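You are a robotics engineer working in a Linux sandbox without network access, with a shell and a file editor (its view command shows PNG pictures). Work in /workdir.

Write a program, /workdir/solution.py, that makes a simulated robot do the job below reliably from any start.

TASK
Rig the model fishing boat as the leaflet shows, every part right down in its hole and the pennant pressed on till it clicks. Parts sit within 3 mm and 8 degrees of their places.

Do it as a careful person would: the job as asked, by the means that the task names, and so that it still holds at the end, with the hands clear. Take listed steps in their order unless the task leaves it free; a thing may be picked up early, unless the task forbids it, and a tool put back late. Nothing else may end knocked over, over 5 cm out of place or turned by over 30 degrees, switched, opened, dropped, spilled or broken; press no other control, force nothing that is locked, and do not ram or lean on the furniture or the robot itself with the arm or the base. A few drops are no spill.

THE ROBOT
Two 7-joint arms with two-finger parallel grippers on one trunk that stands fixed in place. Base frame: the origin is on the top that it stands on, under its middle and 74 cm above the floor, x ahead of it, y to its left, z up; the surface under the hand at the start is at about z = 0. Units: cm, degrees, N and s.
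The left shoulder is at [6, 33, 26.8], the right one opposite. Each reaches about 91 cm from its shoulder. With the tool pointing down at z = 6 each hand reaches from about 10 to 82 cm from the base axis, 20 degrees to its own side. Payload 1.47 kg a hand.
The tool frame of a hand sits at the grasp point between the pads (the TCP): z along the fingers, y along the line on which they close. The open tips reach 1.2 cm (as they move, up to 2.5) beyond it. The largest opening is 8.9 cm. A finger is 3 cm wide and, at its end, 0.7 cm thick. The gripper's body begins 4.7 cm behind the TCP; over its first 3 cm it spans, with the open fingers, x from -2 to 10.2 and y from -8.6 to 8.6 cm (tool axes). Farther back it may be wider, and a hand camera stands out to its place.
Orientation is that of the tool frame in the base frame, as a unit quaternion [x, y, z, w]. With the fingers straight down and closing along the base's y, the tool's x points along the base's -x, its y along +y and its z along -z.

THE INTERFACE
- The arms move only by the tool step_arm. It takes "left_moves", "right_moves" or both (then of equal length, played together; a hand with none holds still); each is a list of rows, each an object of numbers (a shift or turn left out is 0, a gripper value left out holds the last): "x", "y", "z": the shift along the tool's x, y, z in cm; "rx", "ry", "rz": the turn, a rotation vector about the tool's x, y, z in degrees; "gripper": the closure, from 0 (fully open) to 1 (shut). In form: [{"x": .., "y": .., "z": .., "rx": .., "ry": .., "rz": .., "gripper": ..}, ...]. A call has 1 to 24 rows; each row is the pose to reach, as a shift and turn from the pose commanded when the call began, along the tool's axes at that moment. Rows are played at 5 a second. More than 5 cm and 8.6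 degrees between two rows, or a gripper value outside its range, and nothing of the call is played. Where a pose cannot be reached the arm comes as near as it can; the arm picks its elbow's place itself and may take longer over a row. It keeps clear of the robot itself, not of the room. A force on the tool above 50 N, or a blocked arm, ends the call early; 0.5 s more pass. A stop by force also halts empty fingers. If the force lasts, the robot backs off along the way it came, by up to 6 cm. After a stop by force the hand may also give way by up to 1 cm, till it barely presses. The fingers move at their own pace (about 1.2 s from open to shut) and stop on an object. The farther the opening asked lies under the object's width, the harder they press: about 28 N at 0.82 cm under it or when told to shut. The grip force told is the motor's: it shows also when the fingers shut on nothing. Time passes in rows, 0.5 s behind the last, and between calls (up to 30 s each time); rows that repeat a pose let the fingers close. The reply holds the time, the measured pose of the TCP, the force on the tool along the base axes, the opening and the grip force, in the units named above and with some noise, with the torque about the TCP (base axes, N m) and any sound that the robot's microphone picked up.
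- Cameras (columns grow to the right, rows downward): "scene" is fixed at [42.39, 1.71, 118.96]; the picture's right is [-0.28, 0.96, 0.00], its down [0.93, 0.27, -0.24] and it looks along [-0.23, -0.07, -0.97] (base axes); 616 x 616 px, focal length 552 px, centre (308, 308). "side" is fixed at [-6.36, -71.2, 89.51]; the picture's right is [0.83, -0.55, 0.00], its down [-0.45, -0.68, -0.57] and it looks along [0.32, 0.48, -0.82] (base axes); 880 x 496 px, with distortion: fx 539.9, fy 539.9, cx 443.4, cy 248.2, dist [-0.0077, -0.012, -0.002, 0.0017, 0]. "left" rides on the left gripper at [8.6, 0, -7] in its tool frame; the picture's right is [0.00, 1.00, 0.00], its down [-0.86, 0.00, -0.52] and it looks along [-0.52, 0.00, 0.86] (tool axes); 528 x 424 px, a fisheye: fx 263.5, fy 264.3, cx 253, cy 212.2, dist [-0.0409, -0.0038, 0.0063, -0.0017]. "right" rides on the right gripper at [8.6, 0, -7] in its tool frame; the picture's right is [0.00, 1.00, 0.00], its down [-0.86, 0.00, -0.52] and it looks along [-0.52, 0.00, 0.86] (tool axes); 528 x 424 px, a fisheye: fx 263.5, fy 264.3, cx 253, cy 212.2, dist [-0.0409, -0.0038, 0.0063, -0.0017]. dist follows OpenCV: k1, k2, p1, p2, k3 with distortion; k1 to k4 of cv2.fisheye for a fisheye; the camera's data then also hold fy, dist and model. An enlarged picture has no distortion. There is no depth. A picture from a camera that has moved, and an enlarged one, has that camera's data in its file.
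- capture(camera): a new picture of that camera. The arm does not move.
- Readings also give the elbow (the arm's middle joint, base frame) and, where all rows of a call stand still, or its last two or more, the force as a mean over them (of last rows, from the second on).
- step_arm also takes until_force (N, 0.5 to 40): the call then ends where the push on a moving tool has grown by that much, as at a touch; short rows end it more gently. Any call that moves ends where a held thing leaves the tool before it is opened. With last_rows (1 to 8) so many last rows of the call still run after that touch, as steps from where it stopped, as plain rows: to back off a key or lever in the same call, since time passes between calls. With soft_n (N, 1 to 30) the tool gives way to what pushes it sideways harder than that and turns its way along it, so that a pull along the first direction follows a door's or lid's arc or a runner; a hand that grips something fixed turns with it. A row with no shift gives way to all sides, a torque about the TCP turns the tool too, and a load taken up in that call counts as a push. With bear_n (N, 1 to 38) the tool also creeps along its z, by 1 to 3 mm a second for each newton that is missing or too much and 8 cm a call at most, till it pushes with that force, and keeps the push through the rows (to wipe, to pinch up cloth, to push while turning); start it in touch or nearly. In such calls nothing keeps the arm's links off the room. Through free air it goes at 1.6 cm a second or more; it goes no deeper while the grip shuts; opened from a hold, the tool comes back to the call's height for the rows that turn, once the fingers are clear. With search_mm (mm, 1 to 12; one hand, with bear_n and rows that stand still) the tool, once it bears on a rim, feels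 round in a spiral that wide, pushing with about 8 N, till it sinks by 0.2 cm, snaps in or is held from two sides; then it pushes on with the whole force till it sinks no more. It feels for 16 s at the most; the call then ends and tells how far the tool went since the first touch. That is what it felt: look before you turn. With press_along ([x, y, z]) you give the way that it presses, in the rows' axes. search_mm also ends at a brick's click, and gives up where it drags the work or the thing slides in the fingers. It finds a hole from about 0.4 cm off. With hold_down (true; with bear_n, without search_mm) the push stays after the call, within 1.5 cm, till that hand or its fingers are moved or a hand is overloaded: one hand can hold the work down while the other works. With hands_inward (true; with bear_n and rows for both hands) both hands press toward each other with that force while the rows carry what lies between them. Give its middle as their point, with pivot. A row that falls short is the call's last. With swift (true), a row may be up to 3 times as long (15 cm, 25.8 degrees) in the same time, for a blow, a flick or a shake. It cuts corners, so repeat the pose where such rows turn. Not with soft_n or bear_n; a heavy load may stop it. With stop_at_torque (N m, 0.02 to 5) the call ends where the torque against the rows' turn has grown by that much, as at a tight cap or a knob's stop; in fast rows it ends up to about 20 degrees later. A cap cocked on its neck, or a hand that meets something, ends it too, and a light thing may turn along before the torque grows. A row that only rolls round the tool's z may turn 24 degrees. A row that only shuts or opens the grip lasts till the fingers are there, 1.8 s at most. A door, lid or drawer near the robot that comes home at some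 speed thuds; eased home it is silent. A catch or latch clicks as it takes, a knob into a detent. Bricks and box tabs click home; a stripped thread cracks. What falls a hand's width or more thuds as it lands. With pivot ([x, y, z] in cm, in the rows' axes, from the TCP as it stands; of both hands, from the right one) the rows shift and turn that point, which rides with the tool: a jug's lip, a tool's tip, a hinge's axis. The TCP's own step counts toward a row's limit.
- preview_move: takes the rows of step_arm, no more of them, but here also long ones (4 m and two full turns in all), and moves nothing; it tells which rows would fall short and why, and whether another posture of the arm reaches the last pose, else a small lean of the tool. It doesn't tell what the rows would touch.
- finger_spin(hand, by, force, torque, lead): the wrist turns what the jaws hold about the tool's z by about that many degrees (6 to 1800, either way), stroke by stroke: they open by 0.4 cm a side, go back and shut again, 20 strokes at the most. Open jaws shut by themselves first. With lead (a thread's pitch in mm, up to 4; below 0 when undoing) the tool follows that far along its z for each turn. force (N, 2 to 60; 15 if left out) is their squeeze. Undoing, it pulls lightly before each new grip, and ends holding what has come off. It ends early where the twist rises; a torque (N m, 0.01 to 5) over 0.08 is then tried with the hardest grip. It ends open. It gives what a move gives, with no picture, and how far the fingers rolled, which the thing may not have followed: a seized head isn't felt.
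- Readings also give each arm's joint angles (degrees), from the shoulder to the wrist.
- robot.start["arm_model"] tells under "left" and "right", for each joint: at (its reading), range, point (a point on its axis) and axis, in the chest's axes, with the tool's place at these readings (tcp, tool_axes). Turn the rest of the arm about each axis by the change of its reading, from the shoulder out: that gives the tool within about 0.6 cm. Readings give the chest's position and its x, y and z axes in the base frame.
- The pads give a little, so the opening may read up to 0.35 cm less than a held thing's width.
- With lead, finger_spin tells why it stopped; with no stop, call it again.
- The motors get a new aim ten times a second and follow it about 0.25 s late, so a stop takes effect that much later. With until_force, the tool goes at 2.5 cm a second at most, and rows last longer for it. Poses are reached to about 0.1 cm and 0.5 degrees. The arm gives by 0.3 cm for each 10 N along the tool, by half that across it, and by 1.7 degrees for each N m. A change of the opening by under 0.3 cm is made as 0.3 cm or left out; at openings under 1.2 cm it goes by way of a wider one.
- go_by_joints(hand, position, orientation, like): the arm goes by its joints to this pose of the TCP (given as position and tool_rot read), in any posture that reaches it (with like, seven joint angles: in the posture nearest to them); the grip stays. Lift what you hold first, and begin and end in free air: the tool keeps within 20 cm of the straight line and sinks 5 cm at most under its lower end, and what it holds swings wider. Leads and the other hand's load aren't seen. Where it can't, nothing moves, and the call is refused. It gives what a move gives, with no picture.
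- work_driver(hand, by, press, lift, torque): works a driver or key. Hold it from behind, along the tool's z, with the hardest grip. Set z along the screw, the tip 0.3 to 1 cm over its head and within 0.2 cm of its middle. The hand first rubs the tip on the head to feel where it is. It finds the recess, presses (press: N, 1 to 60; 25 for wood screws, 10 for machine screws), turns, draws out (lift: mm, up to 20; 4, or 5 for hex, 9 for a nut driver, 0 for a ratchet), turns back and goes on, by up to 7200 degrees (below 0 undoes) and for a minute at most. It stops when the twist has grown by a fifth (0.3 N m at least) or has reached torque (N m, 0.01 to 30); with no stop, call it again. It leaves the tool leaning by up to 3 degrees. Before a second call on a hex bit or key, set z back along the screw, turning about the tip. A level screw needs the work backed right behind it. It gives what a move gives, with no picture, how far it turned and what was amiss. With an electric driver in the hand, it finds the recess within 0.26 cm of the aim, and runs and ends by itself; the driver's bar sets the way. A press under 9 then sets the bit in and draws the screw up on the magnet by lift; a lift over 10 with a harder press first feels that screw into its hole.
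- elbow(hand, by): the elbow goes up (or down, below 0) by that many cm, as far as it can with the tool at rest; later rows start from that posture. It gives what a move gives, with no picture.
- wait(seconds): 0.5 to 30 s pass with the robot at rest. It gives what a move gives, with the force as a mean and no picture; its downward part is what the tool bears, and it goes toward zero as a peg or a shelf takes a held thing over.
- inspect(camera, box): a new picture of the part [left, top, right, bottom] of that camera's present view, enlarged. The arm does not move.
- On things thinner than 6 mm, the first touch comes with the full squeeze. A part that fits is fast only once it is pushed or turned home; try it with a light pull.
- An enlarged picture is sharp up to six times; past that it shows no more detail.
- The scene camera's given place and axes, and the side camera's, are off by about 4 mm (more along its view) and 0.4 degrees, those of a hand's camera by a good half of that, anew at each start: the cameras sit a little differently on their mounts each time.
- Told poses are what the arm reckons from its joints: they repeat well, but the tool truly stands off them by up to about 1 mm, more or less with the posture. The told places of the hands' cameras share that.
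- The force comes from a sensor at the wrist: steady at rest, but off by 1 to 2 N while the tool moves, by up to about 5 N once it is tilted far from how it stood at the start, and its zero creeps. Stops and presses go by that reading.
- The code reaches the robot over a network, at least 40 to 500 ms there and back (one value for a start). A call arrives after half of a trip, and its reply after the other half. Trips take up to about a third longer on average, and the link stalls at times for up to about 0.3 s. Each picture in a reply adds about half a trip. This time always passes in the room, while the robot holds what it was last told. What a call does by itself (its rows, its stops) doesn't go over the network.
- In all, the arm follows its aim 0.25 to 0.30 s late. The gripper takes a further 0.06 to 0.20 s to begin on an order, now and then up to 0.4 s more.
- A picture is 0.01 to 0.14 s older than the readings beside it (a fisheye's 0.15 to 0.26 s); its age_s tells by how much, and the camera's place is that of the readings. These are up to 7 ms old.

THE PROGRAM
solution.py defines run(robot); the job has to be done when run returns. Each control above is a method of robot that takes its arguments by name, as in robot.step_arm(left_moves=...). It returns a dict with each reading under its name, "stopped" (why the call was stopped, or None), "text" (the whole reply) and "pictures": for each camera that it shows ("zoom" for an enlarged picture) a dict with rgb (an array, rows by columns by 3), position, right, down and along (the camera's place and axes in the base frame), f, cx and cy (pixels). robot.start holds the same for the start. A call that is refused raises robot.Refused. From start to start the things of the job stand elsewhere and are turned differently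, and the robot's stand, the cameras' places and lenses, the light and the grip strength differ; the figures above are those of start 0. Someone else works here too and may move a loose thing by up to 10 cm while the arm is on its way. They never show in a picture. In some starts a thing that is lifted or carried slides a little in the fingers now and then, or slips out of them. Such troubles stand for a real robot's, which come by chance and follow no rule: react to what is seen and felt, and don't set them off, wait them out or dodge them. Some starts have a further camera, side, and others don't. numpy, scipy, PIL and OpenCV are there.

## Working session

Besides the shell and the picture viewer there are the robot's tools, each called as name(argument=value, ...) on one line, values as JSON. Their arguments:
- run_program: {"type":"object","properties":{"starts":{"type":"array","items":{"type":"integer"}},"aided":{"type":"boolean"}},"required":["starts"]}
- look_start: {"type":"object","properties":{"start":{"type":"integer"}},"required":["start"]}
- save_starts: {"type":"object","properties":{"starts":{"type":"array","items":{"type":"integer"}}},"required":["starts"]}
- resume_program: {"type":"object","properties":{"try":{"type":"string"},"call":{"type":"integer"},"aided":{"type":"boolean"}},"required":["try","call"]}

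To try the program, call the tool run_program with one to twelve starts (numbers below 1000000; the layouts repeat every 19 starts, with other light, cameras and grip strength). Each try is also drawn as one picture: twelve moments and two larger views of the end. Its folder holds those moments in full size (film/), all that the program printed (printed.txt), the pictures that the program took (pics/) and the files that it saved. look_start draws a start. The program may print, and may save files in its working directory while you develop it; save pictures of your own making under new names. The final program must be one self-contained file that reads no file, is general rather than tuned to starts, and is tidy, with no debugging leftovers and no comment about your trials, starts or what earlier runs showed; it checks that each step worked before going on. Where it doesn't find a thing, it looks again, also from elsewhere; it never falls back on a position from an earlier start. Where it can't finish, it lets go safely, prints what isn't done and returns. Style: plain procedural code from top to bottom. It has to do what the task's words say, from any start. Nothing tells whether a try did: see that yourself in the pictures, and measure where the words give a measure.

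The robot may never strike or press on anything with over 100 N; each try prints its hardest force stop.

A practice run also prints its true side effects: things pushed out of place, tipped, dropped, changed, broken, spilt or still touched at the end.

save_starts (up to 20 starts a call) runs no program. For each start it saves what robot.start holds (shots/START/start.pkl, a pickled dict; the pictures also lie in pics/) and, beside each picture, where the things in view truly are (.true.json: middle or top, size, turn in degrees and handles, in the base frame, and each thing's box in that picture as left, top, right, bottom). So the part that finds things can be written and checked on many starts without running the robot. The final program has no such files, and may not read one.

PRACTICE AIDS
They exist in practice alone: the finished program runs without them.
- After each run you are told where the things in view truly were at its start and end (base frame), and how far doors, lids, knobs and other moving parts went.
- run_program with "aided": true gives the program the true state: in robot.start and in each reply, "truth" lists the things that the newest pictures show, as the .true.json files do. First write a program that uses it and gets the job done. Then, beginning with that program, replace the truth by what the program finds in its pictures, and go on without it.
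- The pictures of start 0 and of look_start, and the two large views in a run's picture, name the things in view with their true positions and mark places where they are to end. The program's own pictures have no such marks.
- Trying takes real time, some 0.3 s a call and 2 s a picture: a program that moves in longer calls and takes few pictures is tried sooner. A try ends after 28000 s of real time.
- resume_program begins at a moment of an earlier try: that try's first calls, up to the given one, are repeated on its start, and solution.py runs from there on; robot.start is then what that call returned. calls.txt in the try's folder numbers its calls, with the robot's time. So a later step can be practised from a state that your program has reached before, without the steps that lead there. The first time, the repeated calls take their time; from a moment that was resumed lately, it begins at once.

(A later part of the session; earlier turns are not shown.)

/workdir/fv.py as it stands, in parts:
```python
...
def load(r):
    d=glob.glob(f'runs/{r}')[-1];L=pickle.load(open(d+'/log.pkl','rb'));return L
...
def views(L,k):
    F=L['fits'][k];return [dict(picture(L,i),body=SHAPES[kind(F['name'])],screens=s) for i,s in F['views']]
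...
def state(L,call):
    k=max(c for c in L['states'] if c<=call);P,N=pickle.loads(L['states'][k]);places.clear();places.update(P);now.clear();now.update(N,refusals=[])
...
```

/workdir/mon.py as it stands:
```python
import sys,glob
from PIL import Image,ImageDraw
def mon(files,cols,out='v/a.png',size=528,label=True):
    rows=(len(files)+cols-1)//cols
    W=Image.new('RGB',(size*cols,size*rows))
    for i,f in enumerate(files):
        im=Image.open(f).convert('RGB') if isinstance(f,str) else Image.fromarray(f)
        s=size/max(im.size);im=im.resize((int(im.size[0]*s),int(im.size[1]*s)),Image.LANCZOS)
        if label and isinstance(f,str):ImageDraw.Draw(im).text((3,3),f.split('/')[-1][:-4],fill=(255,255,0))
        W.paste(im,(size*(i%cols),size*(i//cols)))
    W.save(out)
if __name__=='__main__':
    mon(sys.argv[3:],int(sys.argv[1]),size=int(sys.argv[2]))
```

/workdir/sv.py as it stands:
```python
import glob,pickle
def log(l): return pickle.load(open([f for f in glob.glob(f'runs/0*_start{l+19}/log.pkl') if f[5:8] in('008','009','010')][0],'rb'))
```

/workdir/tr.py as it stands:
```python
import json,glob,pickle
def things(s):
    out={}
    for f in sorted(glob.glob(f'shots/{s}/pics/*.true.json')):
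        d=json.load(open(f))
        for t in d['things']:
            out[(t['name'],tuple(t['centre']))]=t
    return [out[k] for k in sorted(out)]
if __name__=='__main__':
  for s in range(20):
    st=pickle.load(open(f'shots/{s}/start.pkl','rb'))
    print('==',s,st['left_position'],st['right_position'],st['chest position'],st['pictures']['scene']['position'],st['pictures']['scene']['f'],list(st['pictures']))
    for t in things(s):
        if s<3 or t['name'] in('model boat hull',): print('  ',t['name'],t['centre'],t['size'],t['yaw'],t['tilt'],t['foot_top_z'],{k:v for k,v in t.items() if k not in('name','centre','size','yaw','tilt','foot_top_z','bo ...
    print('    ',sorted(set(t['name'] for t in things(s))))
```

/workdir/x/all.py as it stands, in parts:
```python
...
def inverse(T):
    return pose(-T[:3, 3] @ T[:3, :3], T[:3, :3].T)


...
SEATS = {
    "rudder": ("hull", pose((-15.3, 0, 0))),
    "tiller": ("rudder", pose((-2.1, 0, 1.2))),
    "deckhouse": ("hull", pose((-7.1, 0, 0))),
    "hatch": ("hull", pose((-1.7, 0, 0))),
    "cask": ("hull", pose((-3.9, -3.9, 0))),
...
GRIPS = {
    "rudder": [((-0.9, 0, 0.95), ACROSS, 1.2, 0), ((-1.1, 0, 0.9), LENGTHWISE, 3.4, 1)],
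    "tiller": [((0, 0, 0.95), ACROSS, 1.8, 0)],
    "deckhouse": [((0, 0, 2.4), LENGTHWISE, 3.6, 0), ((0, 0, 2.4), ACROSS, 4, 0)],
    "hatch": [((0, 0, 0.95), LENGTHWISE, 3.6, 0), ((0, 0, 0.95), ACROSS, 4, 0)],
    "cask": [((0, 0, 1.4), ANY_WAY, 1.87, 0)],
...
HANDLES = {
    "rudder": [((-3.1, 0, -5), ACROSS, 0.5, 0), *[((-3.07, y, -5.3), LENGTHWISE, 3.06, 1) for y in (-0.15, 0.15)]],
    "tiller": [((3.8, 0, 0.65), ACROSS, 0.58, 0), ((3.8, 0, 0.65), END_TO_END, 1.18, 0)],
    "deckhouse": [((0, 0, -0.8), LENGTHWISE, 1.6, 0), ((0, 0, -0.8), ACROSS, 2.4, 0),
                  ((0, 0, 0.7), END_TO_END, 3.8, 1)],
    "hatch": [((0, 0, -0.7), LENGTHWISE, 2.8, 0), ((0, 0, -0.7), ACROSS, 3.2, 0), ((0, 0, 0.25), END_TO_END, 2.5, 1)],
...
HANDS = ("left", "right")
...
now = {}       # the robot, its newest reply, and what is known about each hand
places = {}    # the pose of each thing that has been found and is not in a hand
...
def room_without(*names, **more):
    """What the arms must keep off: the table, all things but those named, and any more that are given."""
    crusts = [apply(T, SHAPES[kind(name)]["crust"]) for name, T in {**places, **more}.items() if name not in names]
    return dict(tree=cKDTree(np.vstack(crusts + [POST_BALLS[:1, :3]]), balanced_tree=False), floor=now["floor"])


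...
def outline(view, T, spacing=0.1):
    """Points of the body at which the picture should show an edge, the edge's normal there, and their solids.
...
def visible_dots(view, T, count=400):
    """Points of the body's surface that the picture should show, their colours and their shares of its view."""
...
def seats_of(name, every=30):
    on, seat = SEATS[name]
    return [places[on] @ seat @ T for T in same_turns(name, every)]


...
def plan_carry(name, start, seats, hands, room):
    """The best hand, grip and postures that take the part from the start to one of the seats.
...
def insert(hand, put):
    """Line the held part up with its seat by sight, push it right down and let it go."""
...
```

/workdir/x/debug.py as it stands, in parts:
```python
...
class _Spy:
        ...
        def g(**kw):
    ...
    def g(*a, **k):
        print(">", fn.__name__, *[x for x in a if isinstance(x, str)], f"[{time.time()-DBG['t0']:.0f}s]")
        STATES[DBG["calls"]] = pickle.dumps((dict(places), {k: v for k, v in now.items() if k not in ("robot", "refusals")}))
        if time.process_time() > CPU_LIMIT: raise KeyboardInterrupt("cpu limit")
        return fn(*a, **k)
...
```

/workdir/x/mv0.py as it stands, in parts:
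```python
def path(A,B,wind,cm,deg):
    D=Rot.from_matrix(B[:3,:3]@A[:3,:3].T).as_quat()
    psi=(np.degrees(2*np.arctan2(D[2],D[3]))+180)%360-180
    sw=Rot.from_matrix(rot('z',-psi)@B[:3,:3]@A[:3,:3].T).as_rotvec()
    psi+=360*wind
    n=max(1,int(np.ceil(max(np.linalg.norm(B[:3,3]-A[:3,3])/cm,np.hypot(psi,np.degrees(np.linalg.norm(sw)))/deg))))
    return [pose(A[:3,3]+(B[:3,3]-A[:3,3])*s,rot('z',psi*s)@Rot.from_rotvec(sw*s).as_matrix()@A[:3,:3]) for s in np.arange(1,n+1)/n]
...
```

```bash
cd /workdir && cat dev.py | head -30; cat > /tmp/q.py <<'E'
import sys;sys.path.insert(0,'/workdir')
from fv import *
L=load('049_start166'); state(L,63)
name='rudder';T=places[name];print(T.round(2))
for k in (18,19,34,35):
    for v in views(L,k): print(k,len(outline(v,T)[0]),visible_dots(v,T)[2].sum().round(2))
room=dict(room_without(name),spare=0)
def show(p):
    if not np.isfinite(p['cost']):return 'none'
    t=T@inverse(p['pick']['hold']);return p['hand'],round(p['cost'],1),t[:3,3].round(1),t[:3,2].round(2),t[:3,0].round(2),p['width']
for h in HANDS:
    print(show(plan_carry(name,T,[],[h],room)))
p=plan_carry(name,T,[],['left'],room)
now['left']['tried']=[T@inverse(p['pick']['hold'])]*30
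print(show(plan_carry(name,T,[],['left'],room)))
for h in HANDS: print(h,plan_carry(name,seats_of(name)[0],seats_of(name)[:1],[h],room)['cost'])
print(GRIPS['rudder'][0][0],[ (g[0],g[2],g[3]) for g in GRIPS['rudder']+HANDLES['rudder']])
# visible shares in all takes of run 049
import glob
for r in ['049_start110','049_start128','049_start133']:
    L=load(r)
    out=[]
    for k,F in enumerate(L['fits']):
        if F['name'] in SEATS and len(F['views'])<=2 and 'R' in F:
            v=views(L,k)[-1];out.append((round(float(visible_dots(v,F['R'])[2].sum()),2),F['name'],k))
    print(sorted(out)[:8])
E
python3 /tmp/q.py
```

```text
import os,glob,pickle,time,json
os.environ['OMP_NUM_THREADS']='1'
def source(): return ''.join(open(f).read() for f in sorted(glob.glob('/workdir/src/*.py')))
open('/workdir/x/all.py','w').write(source())
exec(compile(source(),'/workdir/x/all.py','exec'))
np.set_printoptions(precision=2,suppress=True,linewidth=200)
from mon import mon
from sv import log
from tr import things
NAMES={'model boat hull':'hull','red mainsail':'mainsail','white jib':'jib','yellow mizzen sail':'mizzen','fishing pole':'pole','deckhouse':'deckhouse','hatch cover':'hatch','windlass':'windlass','little cask':'cask','rudder':'rudder','tiller':'tiller','blue pennant':'pennant'}
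class Fake:
    class Refused(Exception):pass
    def __init__(s,l): s.start=pickle.load(open(f'/workdir/shots/{l}/start.pkl','rb'))
def truth(l):
    o={}
    for t in things(l):
        n=NAMES.get(t['name'])
        if n and n!='pole' and t['tilt']<10:
            R=turn(EZ,t['yaw']);o[n]=pose(t['centre']-R@SHAPES[n]['middle'],R)
    o['hull'][2,3]=8
    o['sail_rack']=o['rudder']@inverse(SLOTS['rudder'][1]);o['fittings_rack']=o['tiller']@inverse(SLOTS['tiller'][1])
    for r in('sail_rack','fittings_rack'):o[r][2,3]=2.4
    for n,(r,T) in SLOTS.items():
        if n not in FITTINGS:o[n]=o[r]@T
    return o
def pic(e):
    now[e['hand']]['width']=e['width'];p=read_picture(e['hand'],e['pic']);p['rgb']=e['pic']['rgb'];p['tag']=e['tag'];return p
def draw(p,items,crop=False,bodies=None):
    im=cv2.resize(p['rgb'],None,fx=2,fy=2,interpolation=cv2.INTER_CUBIC);us=[]
    for n,T in items.items():
[[-0.14  0.88 -0.45 17.09]
 [ 0.27  0.47  0.84 47.04]
 [ 0.95  0.   -0.3   5.61]
 [ 0.    0.    0.    1.  ]]
18 24 0.17
19 24 0.17
19 18 0.11
34 37 0.26
35 37 0.26
35 41 0.34
('left', np.float64(5.5), array([16.4, 48.3,  5.1]), array([ 0.46, -0.86, -0.21]), array([ 0.1 , -0.19,  0.98]), 1.2)
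none
('left', np.float64(35.5), array([16.4, 48.3,  5.1]), array([ 0.46, -0.86, -0.21]), array([ 0.1 , -0.19,  0.98]), 1.2)
left 1.0439000992714218
right 1.2829957458216659
(-0.9, 0, 0.95) [((-0.9, 0, 0.95), 1.2, 0), ((-1.1, 0, 0.9), 3.4, 1), ((-3.1, 0, -5), 0.5, 0), ((-3.07, -0.15, -5.3), 3.06, 1), ((-3.07, 0.15, -5.3), 3.06, 1)]
[(0.25, 'pennant', 241), (0.25, 'pennant', 242), (0.3, 'windlass', 122), (0.3, 'windlass', 123), (0.31, 'pennant', 238), (0.31, 'pennant', 239), (0.31, 'rudder', 1), (0.33, 'jib', 176)]
[(0.0, 'rudder', 1), (0.34, 'pennant', 223), (0.35, 'jib', 164), (0.35, 'jib', 165), (0.36, 'pennant', 222), (0.38, 'pennant', 219), (0.38, 'pennant', 220), (0.46, 'mizzen', 134)]
[(0.26, 'rudder', 1), (0.32, 'hatch', 109), (0.33, 'hatch', 108), (0.33, 'pennant', 274), (0.35, 'pennant', 275), (0.36, 'pennant', 276), (0.36, 'pennant', 277), (0.36, 'pennant', 278)]
```

```bash
cd /workdir && cp -r src /tmp/src_bak4 && cat src/a_geometry.py src/b_models.py
```

```text
import contextlib
import functools
import time

import numpy as np
import cv2
from scipy import ndimage
from scipy.sparse.csgraph import dijkstra
from scipy.spatial import ConvexHull, cKDTree
from scipy.spatial.transform import Rotation

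# ---------------------------------------------------------------- poses (4 x 4, cm)

EX, EY, EZ = np.eye(3)


def pose(point=(0, 0, 0), axes=np.eye(3)):
    T = np.eye(4)
    T[:3, :3] = axes
    T[:3, 3] = point
    return T


def turn(axis, degrees):
    return cv2.Rodrigues(np.asarray(axis, float) * np.radians(degrees))[0]


def turn_vector(axes):
    return Rotation.from_matrix(axes).as_rotvec(degrees=True)


def turn_angle(axes):
    return np.degrees(np.arccos(np.clip((np.trace(axes[:3, :3]) - 1) / 2, -1, 1)))


def inverse(T):
    return pose(-T[:3, 3] @ T[:3, :3], T[:3, :3].T)


def apply(T, points):
    return np.asarray(points) @ T[:3, :3].T + T[:3, 3]


def shifted(T, shift):
    return pose(T[:3, 3] + shift, T[:3, :3])


def twist(change):
    """The pose for a shift (cm) and a rotation vector (radians)."""
    return pose(change[:3], cv2.Rodrigues(np.array(change[3:], float))[0])


def twists(changes):
    poses = np.tile(np.eye(4), (len(changes), 1, 1))
    poses[:, :3, 3], poses[:, :3, :3] = changes[:, :3], Rotation.from_rotvec(changes[:, 3:]).as_matrix()
    return poses


def apply_each(poses, points):
    return points @ poses[:, :3, :3].transpose(0, 2, 1) + poses[:, None, :3, 3]


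def is_near(A, B, distance, angle):
    return np.linalg.norm(A[:3, 3] - B[:3, 3]) < distance and turn_angle(inverse(A) @ B) < angle


def unit(v):
    return v / (np.linalg.norm(v, axis=-1, keepdims=True) + 1e-12)


# ---------------------------------------------------------------- shapes made of convex solids


def span(size):
    return (-size / 2, size / 2) if np.isscalar(size) else size


def box(x, y, z, bevel=0.0):
    """Corners of a box; each side is a length about zero or a (low, high) pair."""
    corners = np.array([(a, b, c) for a in span(x) for b in span(y) for c in span(z)], float)
    if not bevel:
        return corners
    inward = np.sign(corners.mean(0) - corners) * bevel
    return np.vstack([corners + inward * (1 - axis) for axis in np.eye(3)])


def lathe(profile, at=(0, 0, 0), axes=np.eye(3), sides=20):
    """Corners of a round solid from (radius, height) pairs."""
    angles = np.arange(sides) * 2 * np.pi / sides
    rings = [(r * np.cos(a), r * np.sin(a), z) for r, z in profile for a in angles]
    return apply(pose(at, axes), rings)


def rod(start, end, radius, sides=12):
    along = unit(np.subtract(end, start))
    across = unit(np.cross(along, EZ))
    axes = np.array([across, np.cross(along, across), along]).T
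    length = np.linalg.norm(np.subtract(end, start))
    return lathe([(radius, 0), (radius, length)], start, axes, sides)


def plate(outline, thickness):
    """Corners of a flat solid from its outline in x and z."""
    return np.array([(x, y, z) for x, z in outline for y in span(thickness)], float)


def peg(x, y, length, at=(0, 0, 0)):
    """A square peg with a tapered end; a negative length points down."""
    shaft = box(x, y, (0, length - 0.14 * np.sign(length)))
    return np.vstack([shaft, box(x - 0.2, y - 0.2, (length, length))[::2]]) + at


def thin(points, spacing):
    """One of the points from each cell of a grid."""
    cells = np.round(points / spacing) @ (1, 1e3, 1e6)
    return points[np.unique(cells, return_index=True)[1]]


def shape(*solids):
    """Join (colour, corners) pairs into one shape with its edges, faces and surface dots."""
    corners, planes, first_plane, ends, normals, owner, facets = [], [], [], [], [], [], []
    for number, (_, points) in enumerate(solids):
        skin = ConvexHull(points)
        faces = skin.equations
        for i, (triangle, neighbours) in enumerate(zip(skin.simplices, skin.neighbors)):
            facets.append((points[triangle], faces[i, :3], number))
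            for k, j in enumerate(neighbours):
                if i < j and faces[i, :3] @ faces[j, :3] < 0.99999:
                    ends.append(np.delete(triangle, k) + len(corners))
                    normals.append((faces[i, :3], faces[j, :3]))
                    owner.append(number)
        first_plane.append(len(planes))
        planes.extend(np.unique(np.round(faces, 5), axis=0))
        corners.extend(points)
    corners, planes = np.array(corners), np.array(planes)
    triangles, facing, source = map(np.array, zip(*facets))
    sides = triangles[:, 1:] - triangles[:, :1]
    areas = np.linalg.norm(np.cross(sides[:, 0], sides[:, 1]), axis=1) / 2
    chance = np.random.default_rng(0)
    count = int(np.clip(areas.sum() * 40, 2000, 15000))
    drawn = chance.choice(len(areas), count, p=areas / areas.sum())
    dots = np.einsum("nk,nkj->nj", chance.dirichlet((1, 1, 1), count), triangles[drawn])
    beyond = (dots + facing[drawn] * 0.002) @ planes[:, :3].T + planes[:, 3]
    outside = np.maximum.reduceat(beyond, first_plane, axis=1).min(1) > 0
    dots, drawn = dots[outside], drawn[outside]
    middle = (corners.min(0) + corners.max(0)) / 2
    return dict(solids=solids, corners=corners, planes=planes, first_plane=first_plane,
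                ends=np.array(ends), normals=np.array(normals), owner=np.array(owner),
                colours=np.array([colour for colour, _ in solids]),
                dots=dots, dot_normals=facing[drawn], dot_owner=source[drawn],
                area=areas.sum() * outside.mean(), middle=middle,
                radius=np.linalg.norm(corners - middle, axis=1).max(),
                crust=thin(np.vstack([corners, dots]), 0.25 if areas.sum() < 2500 else 0.5))


def ray_hits(body, eye, targets):
    """For each ray and solid: the share of the way to the target at which it enters, or inf."""
    planes = body["planes"]
    slope = (targets - eye) @ planes[:, :3].T + 1e-12
    share = -(planes[:, :3] @ eye + planes[:, 3]) / slope
    enter = np.maximum.reduceat(np.where(slope < 0, share, 0), body["first_plane"], axis=1)
    leave = np.minimum.reduceat(np.where(slope > 0, share, np.inf), body["first_plane"], axis=1)
    return np.where(enter < leave, enter, np.inf)


# ---------------------------------------------------------------- the kit and what stands around it
# A part's origin lies on the axis of its peg or socket, level with the face it sits on; x is forward.


def spot(x, y, size):
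    """The dark mouth of a round (diameter) or square (two sides) hole."""
    if np.isscalar(size):
        return "dark", lathe([(size / 2, -0.01), (size / 2, 0.008)], (x, y, 0), sides=16)
    return "dark", box(*size, (-0.01, 0.008)) + (x, y, 0)


def round_peg(radius, length):
    return lathe([(radius, 0), (radius, 0.13 - length), (radius - 0.1, -length)])


def collar(radius, height):
    return lathe([(radius, 0), (radius, height - 0.06), (radius - 0.06, height)])


def deck_plan(inset, *heights):
    """Corners round the outline of the deck, drawn in by the inset, at each of the heights."""
    half = (3.22, 3.93, 4.52, 4.98, 5.28, 5.46, 5.5, 5.39, 5.02, 4.35, 3.36, 1.95, 0.25)
    side = np.column_stack([np.linspace(-1, 1, 13) * (16.5 - inset), np.subtract(half, inset)])
    return np.array([(x, y, z) for z in heights for x, y in np.vstack([side, side[::-1] * (1, -1)])])


def gaff_rig(colour, boom, throat, peak):
    """Boom, gaff and cloth of a four-cornered sail."""
    return (("brown", rod((0, 0, 4.6), (-boom, 0, 5), 0.235)), ("brown", rod((0, 0, throat), (peak[0], 0, peak[1]), 0.195)),
            (colour, plate([(0, 4.6), (0.3 - boom, 5), peak, (0, throat)], 0.2)))


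def finger_layer(half, base, tip, rounding, inner, outer):
    side = [(half, base), (half, tip - rounding), (half - 0.3 * rounding, tip - 0.3 * rounding),
            (half - rounding, tip)]
    return "black", plate(side + [(-x, z) for x, z in side], (inner, outer))


HOLES = {"rudder": (0.72, 0.72), "mizzen": (0.82, 0.82), "deckhouse": (1.62, 2.42), "hatch": (2.82, 3.22),
         "mainsail": (1.02, 1.02), "windlass": (0.72, 2.02), "jib": (2.02, 0.82), "cask": 0.82, "pole": 0.62}

# In the leaflet's order: what each part goes on, and where.
SEATS = {
    "rudder": ("hull", pose((-15.3, 0, 0))),
    "tiller": ("rudder", pose((-2.1, 0, 1.2))),
    "deckhouse": ("hull", pose((-7.1, 0, 0))),
    "hatch": ("hull", pose((-1.7, 0, 0))),
    "cask": ("hull", pose((-3.9, -3.9, 0))),
    "windlass": ("hull", pose((7.9, 0, 0))),
    "mizzen": ("hull", pose((-10.9, 0, 0))),
    "mainsail": ("hull", pose((3.5, 0, 0))),
    "jib": ("hull", pose((12.1, 0, 0))),
    "pole 1": ("hull", pose((3.5, -3.8, 0))),
    "pole 2": ("hull", pose((3.5, 3.8, 0))),
    "pennant": ("mainsail", pose((0, 0, 18.4)))}

RAKE = turn(EY, -1.9)    # a mast leans in its hole under the weight of its sail

# The slot that each part has in its rack.
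SLOTS = {
    "rudder": ("sail_rack", pose((6.55, -8, 4.6))),
    "mizzen": ("sail_rack", pose((7, -2.5, 0), RAKE)),
    "mainsail": ("sail_rack", pose((7, 8.5, 0), RAKE)),
    "jib": ("sail_rack", pose((-0.8, 3, 0))),
    "pole 1": ("sail_rack", pose((-6, -8, 0))),
    "pole 2": ("sail_rack", pose((-6, -2.5, 0))),
    "tiller": ("fittings_rack", pose((-5.5, -7, 0))),
    "pennant": ("fittings_rack", pose((5, -7, 0))),
    "deckhouse": ("fittings_rack", pose((-3.9, 7.5, 0))),
    "hatch": ("fittings_rack", pose((4, 7.5, 0))),
    "windlass": ("fittings_rack", pose((-3.9, 0, 0))),
    "cask": ("fittings_rack", pose((4, 0, 0)))}
FITTINGS = ("deckhouse", "hatch", "windlass", "cask")

DECK_HOLES = [spot(*T[:2, 3], HOLES[name.split()[0]]) for name, (on, T) in SEATS.items() if on == "hull"]
WATERLINES = ((-0.05, 1, 1), (-2, 1, 1), (-3.5, 0.97, 0.86), (-5, 0.92, 0.55), (-6.2, 0.86, 0.08))

SHAPES = {
    "hull": shape(("any", np.vstack([deck_plan(0, z) * (long, wide, 1) + (16.5 * long - 16.5, 0, 0)
                                     for z, long, wide in WATERLINES])),
                  ("any", box((-12.5, 10.5), 8.4, (-8, -7.1))),
                  *[("any", box(0.8, 6.6, (-7.2, -4.8)) + (x, 0, 0)) for x in (-7.6, 4.6)],
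                  ("wood", deck_plan(0.02, -0.1, 0)), *DECK_HOLES,
                  *[("white", rod(a, b, 0.175, 6)) for a, b in zip(deck_plan(0, 0), deck_plan(0, 0, 0)[1:])]),
    "sail_rack": shape(("wood", box(19, 21, (-2.4, 0), 0.06))),
    "fittings_rack": shape(("wood", box(14, 21, (-2.4, 0), 0.06)),
                           *[spot(*SLOTS[name][1][:2, 3], HOLES[name]) for name in FITTINGS],
                           *[("any", peg(0.5, 0.5, 0.9, SLOTS[name][1][:3, 3])) for name in ("tiller", "pennant")]),
    "rudder": shape(("white", box((-2.8, 0.6), 1.2, (0, 1.2), 0.07)), ("white", peg(0.8, 0.8, 1.7, (-2.1, 0, 1))),
                    ("red", peg(0.7, 0.7, -1.35)), ("red", box((-2.8, -1.54), 0.5, (-6.6, 0.1))),
                    ("red", plate([(-2.8, -1.2), (-4.6, -4), (-4.6, -6.6), (-1.54, -6.6), (-1.54, -1.2)], 0.5))),
    "tiller": shape(("dark", box(1.77, 1.77, (0, 1.3), 0.03)), ("black", box(0.8, 0.8, (-0.004, 1.304))),
                    ("dark", box((0.5, 4.97), 0.58, (0.06, 1.24), 0.12))),
    "deckhouse": shape(("red", box(3.6, 4, (2.17, 2.6), 0.12)), ("white", box(3.2, 3.6, (0, 2.3), 0.05)),
                       ("white", peg(1.6, 2.4, -1.2)),
                       *[("black", rod((x, -1.82, 1.25), (x, 1.82, 1.25), 0.3)) for x in (-0.7, 0.7)]),
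    "hatch": shape(("green", box(3.6, 4, (0, 1.4), 0.09)), ("green", peg(2.8, 3.2, -1)),
                   *[("wood", box(x, 4, (1.38, 1.5))) for x in ((0.8, 1.2), (-1.2, -0.8))]),
    "cask": shape(("brown", lathe([(0.79, 0), (0.91, 0.6), (0.93, 1.2), (0.91, 1.8), (0.79, 2.39)])),
                  ("brown", round_peg(0.4, 1.2)),
                  *[("black", lathe([(0.935, z - 0.11), (0.935, z + 0.11)])) for z in (0.55, 1.83)]),
    "windlass": shape(("black", box(1.4, 3.6, (0, 0.4), 0.07)), ("black", peg(0.7, 2, -1.2)),
                      *[("black", box(1.2, y, (0.2, 1.91), 0.08)) for y in ((1.1, 1.5), (-1.5, -1.1))],
                      *[("yellow", lathe([(0.45, 0), (0.55, y)], (0, 0, 1.24), turn(EX, 90), 12))
                        for y in (1.1, -1.1)]),
    "mizzen": shape(("white", collar(0.75, 0.5)), ("brown", lathe([(0.395, 0.1), (0.315, 13.5)])),
                    ("brown", peg(0.8, 0.8, -1.8)), *gaff_rig("yellow", 7.8, 9, (-4.65, 12.17))),
    "mainsail": shape(("white", collar(0.85, 0.5)), ("brown", lathe([(0.495, 0.1), (0.4, 18.45)])),
                      ("brown", peg(1, 1, -1.8)), ("brown", lathe([(0.25, 18.46), (0.25, 19.25), (0.15, 19.45)])),
                      *[("dark", lathe([(r, z - 0.002), (r, z + 0.01)])) for r, z in ((0.402, 18.45), (0.152, 19.45))],
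                      *gaff_rig("red", 12.48, 12.27, (-7.55, 16.62))),
    "jib": shape(("brown", box(2.76, 1.39, (0, 1.37), 0.08)), ("brown", peg(2, 0.8, -1.8)),
                 ("brown", rod((0, 0, 0.75), (8.37, 0, 1.09), 0.295)),
                 ("white", plate([(-3.39, 3.39), (-5.97, 14.46), (7.8, 1.19)], 0.22))),
    "pole": shape(("wood", collar(0.545, 0.45)), ("wood", lathe([(0.405, 0.1), (0.345, 13.5)])),
                  ("white", lathe([(0.345, 13.5), (0.28, 16.5)])), ("wood", round_peg(0.3, 1.8))),
    "pennant": shape(("yellow", lathe([(0.645, 0), (0.645, 1.58), (0.31, 1.95)])),
                     ("blue", plate([(-3.6, 1), (-0.5, 0.28), (-0.5, 1.72)], 0.16))),
    "bottle": shape(("juice", lathe([(2.6, 0), (2.6, 9.8), (2.3, 11.3), (1.5, 13)])),
                    ("any", lathe([(1.5, 13), (1.5, 16.5)]))),
    "leaflet": shape(("white", plate([(0, 0.6), (13.9, 26.5), (14.1, 26.4), (0.2, 0.5)], 42)),
                     ("any", plate([(0.4, 0), (14.1, 26), (19.3, 0)], 41.6))),
    "clutter": shape(("any", box((-12, 45), (-16, -6), (0, 17))), ("any", box((-12, 45), (-80, -16), (0, 25))),
                     ("any", box((27, 45), (-16, -6), (0, 27)))),
    "foot": shape(("any", lathe([(6.4, 0), (6.4, 1.5)])), ("any", lathe([(4.8, 0), (4.8, 20)]))),
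    "post": shape(("any", lathe([(4.8, 0), (4.8, 12)])), ("any", box((-11, 6), 6, (9, 12)))),
    "finger": shape(finger_layer(1.46, -3.65, -0.04, 0.26, 0, 0.19), finger_layer(1.6, -4, 0, 0.26, 0.19, 0.69),
                    finger_layer(0.79, -4.3, -0.78, 0.47, 0.69, 1.39), ("any", box(3.4, (0.1, 4.4), (-9, -3.4)))),
    "palm": shape(("any", np.vstack([box(4, 10, (-5, -4.7)), box(7.6, 10, (-15, -9))])))}


def headings(*angles):
    return [turn(EZ, angle - 90) for angle in angles]


# Where the pads may take a part: the point between them, the turns that give the line on which
# they close, the part's width there, and how much less that grip is liked.
ACROSS, LENGTHWISE, ANY_WAY = headings(90, 270), headings(0, 180), headings(*range(0, 360, 30))
END_TO_END = [turn(EX, 90), turn(EX, -90)]
GRIPS = {
    "rudder": [((-0.9, 0, 0.95), ACROSS, 1.2, 0), ((-1.1, 0, 0.9), LENGTHWISE, 3.4, 1)],
    "tiller": [((0, 0, 0.95), ACROSS, 1.8, 0)],
    "deckhouse": [((0, 0, 2.4), LENGTHWISE, 3.6, 0), ((0, 0, 2.4), ACROSS, 4, 0)],
    "hatch": [((0, 0, 0.95), LENGTHWISE, 3.6, 0), ((0, 0, 0.95), ACROSS, 4, 0)],
    "cask": [((0, 0, 1.4), ANY_WAY, 1.87, 0)],
    "windlass": [((0, 0, 1.4), ACROSS, 3, 0), ((0, 0, 1.4), LENGTHWISE, 1.2, 0)],
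    "mizzen": [((0, 0, 10), ACROSS, 0.7, 0), ((0, 0, 12.6), ANY_WAY, 0.67, 0.4)],
    "mainsail": [((0, 0, 15.8), ACROSS, 0.88, 0), ((0, 0, 17), ANY_WAY, 0.87, 0.3)],
    "jib": [((0, 0, 0.95), ACROSS, 1.4, 0), ((0, 0, 6.6), ACROSS, 0.2, 0), ((-3.3, 0, 9.8), ACROSS, 0.2, 0.6)],
    "pole": [((0, 0, 12.8), ANY_WAY, 0.72, 0), ((0, 0, 14.8), ANY_WAY, 0.7, 0.3)],
    "pennant": [((0, 0, 1.3), ACROSS, 1.29, 0), ((0, 0, 1.3), headings(60, 120, 240, 300), 1.29, 0.5)]}

# More grips, good only for picking a part up and holding it out to the other hand.
HANDLES = {
    "rudder": [((-3.1, 0, -5), ACROSS, 0.5, 0), *[((-3.07, y, -5.3), LENGTHWISE, 3.06, 1) for y in (-0.15, 0.15)]],
    "tiller": [((3.8, 0, 0.65), ACROSS, 0.58, 0), ((3.8, 0, 0.65), END_TO_END, 1.18, 0)],
    "deckhouse": [((0, 0, -0.8), LENGTHWISE, 1.6, 0), ((0, 0, -0.8), ACROSS, 2.4, 0),
                  ((0, 0, 0.7), END_TO_END, 3.8, 1)],
    "hatch": [((0, 0, -0.7), LENGTHWISE, 2.8, 0), ((0, 0, -0.7), ACROSS, 3.2, 0), ((0, 0, 0.25), END_TO_END, 2.5, 1)],
    "cask": [((0, 0, -0.7), ANY_WAY, 0.8, 0), ((0, 0, 0.4), headings(*range(0, 360, 10)), 1.87, 0.5),
             ((0, 0, 0.6), END_TO_END, 3.6, 1)],
    "windlass": [((0, 0, -0.8), LENGTHWISE, 0.7, 0), ((0, 0, -0.8), ACROSS, 2, 0), ((0, 0, 0.3), END_TO_END, 3, 1)],
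    "mizzen": [((0, 0, 2.5), ANY_WAY, 0.77, 0), ((0, 0, 0), ANY_WAY, 1.5, 2), ((-4.6, 0, 8), ACROSS, 0.2, 1),
               ((0, 0, 7), ACROSS, 0.72, 1)],
    "mainsail": [((0, 0, 2.5), ANY_WAY, 0.97, 0), ((0, 0, 0), ANY_WAY, 1.7, 2), ((-8.5, 0, 9.5), ACROSS, 0.2, 1),
                 ((0, 0, 8.5), ACROSS, 0.9, 1)],
    "jib": [((0, 0, -1.2), LENGTHWISE, 2, 0), ((0, 0, -1.2), ACROSS, 0.8, 0), ((6, 0, 1), ACROSS, 0.6, 1),
            ((-0.4, 0, -0.2), END_TO_END, 3.17, 1)],
    "pole": [((0, 0, z), ANY_WAY, 0.77, 0) for z in (3, 8, 10.5)],
    "pennant": [((-2.3, 0, 1), ACROSS, 0.16, 0), ((0, 0, 1), END_TO_END, 1.95, 1)]}

# How far each part goes in from the first touch.
STROKES = {"rudder": 1.4, "tiller": 1.5, "deckhouse": 1.2, "hatch": 1.0, "cask": 1.2, "windlass": 1.2,
           "mizzen": 1.8, "mainsail": 1.8, "jib": 1.8, "pole": 1.8, "pennant": 1.1}

TOPS = ("hull", "fittings_rack", "sail_rack")
ROUND = ("cask", "pole", "bottle")
REVERSIBLE = ("deckhouse", "hatch", "windlass")


def kind(name):
    return name.split()[0]


def same_turns(name, every=30):
    """The turns about its own axis under which a thing looks and fits the same."""
    every = every if kind(name) in ROUND else 180 if name in REVERSIBLE else 360
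    return [pose(axes=turn(EZ, angle)) for angle in range(0, 360, every)]


@functools.cache
def rest_poses(name):
    """The ways in which a thing can rest on a level top at z = 0, with its middle over the origin."""
    body = SHAPES[kind(name)]
    downs = [-EZ]
    if name in SEATS:
        centre = body["dots"].mean(0)
        faces = ConvexHull(body["corners"]).equations
        heights = -(faces[:, :3] @ centre + faces[:, 3])
        downs = []
        for down in faces[np.argsort(heights), :3]:
            nudged = down + 0.07 * unit(np.cross(down, lathe([(1, 0.4), (1, -0.4)], sides=6)))
            met = faces[np.argmax(nudged @ faces[:, :3].T / heights, axis=1), :3]
            twins = np.array([T[:3, :3] @ down for T in same_turns(name, 6)])
            if (met @ twins.T).max(1).min() > 0.99 and all((twins @ known).max() < 0.97 for known in downs):
                downs.append(down)
    poses = []
    for down in downs:
        if kind(name) in ROUND:
            down = np.array([0, np.hypot(*down[:2]), down[2]])
        axes = turn(unit(np.cross(down + 1e-9, -EZ)), np.degrees(np.arccos(np.clip(-down[2], -1, 1))))
        x, y, _ = axes @ body["middle"]
        poses.append(pose((-x, -y, (body["corners"] @ down).max()), axes))
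    return poses
```

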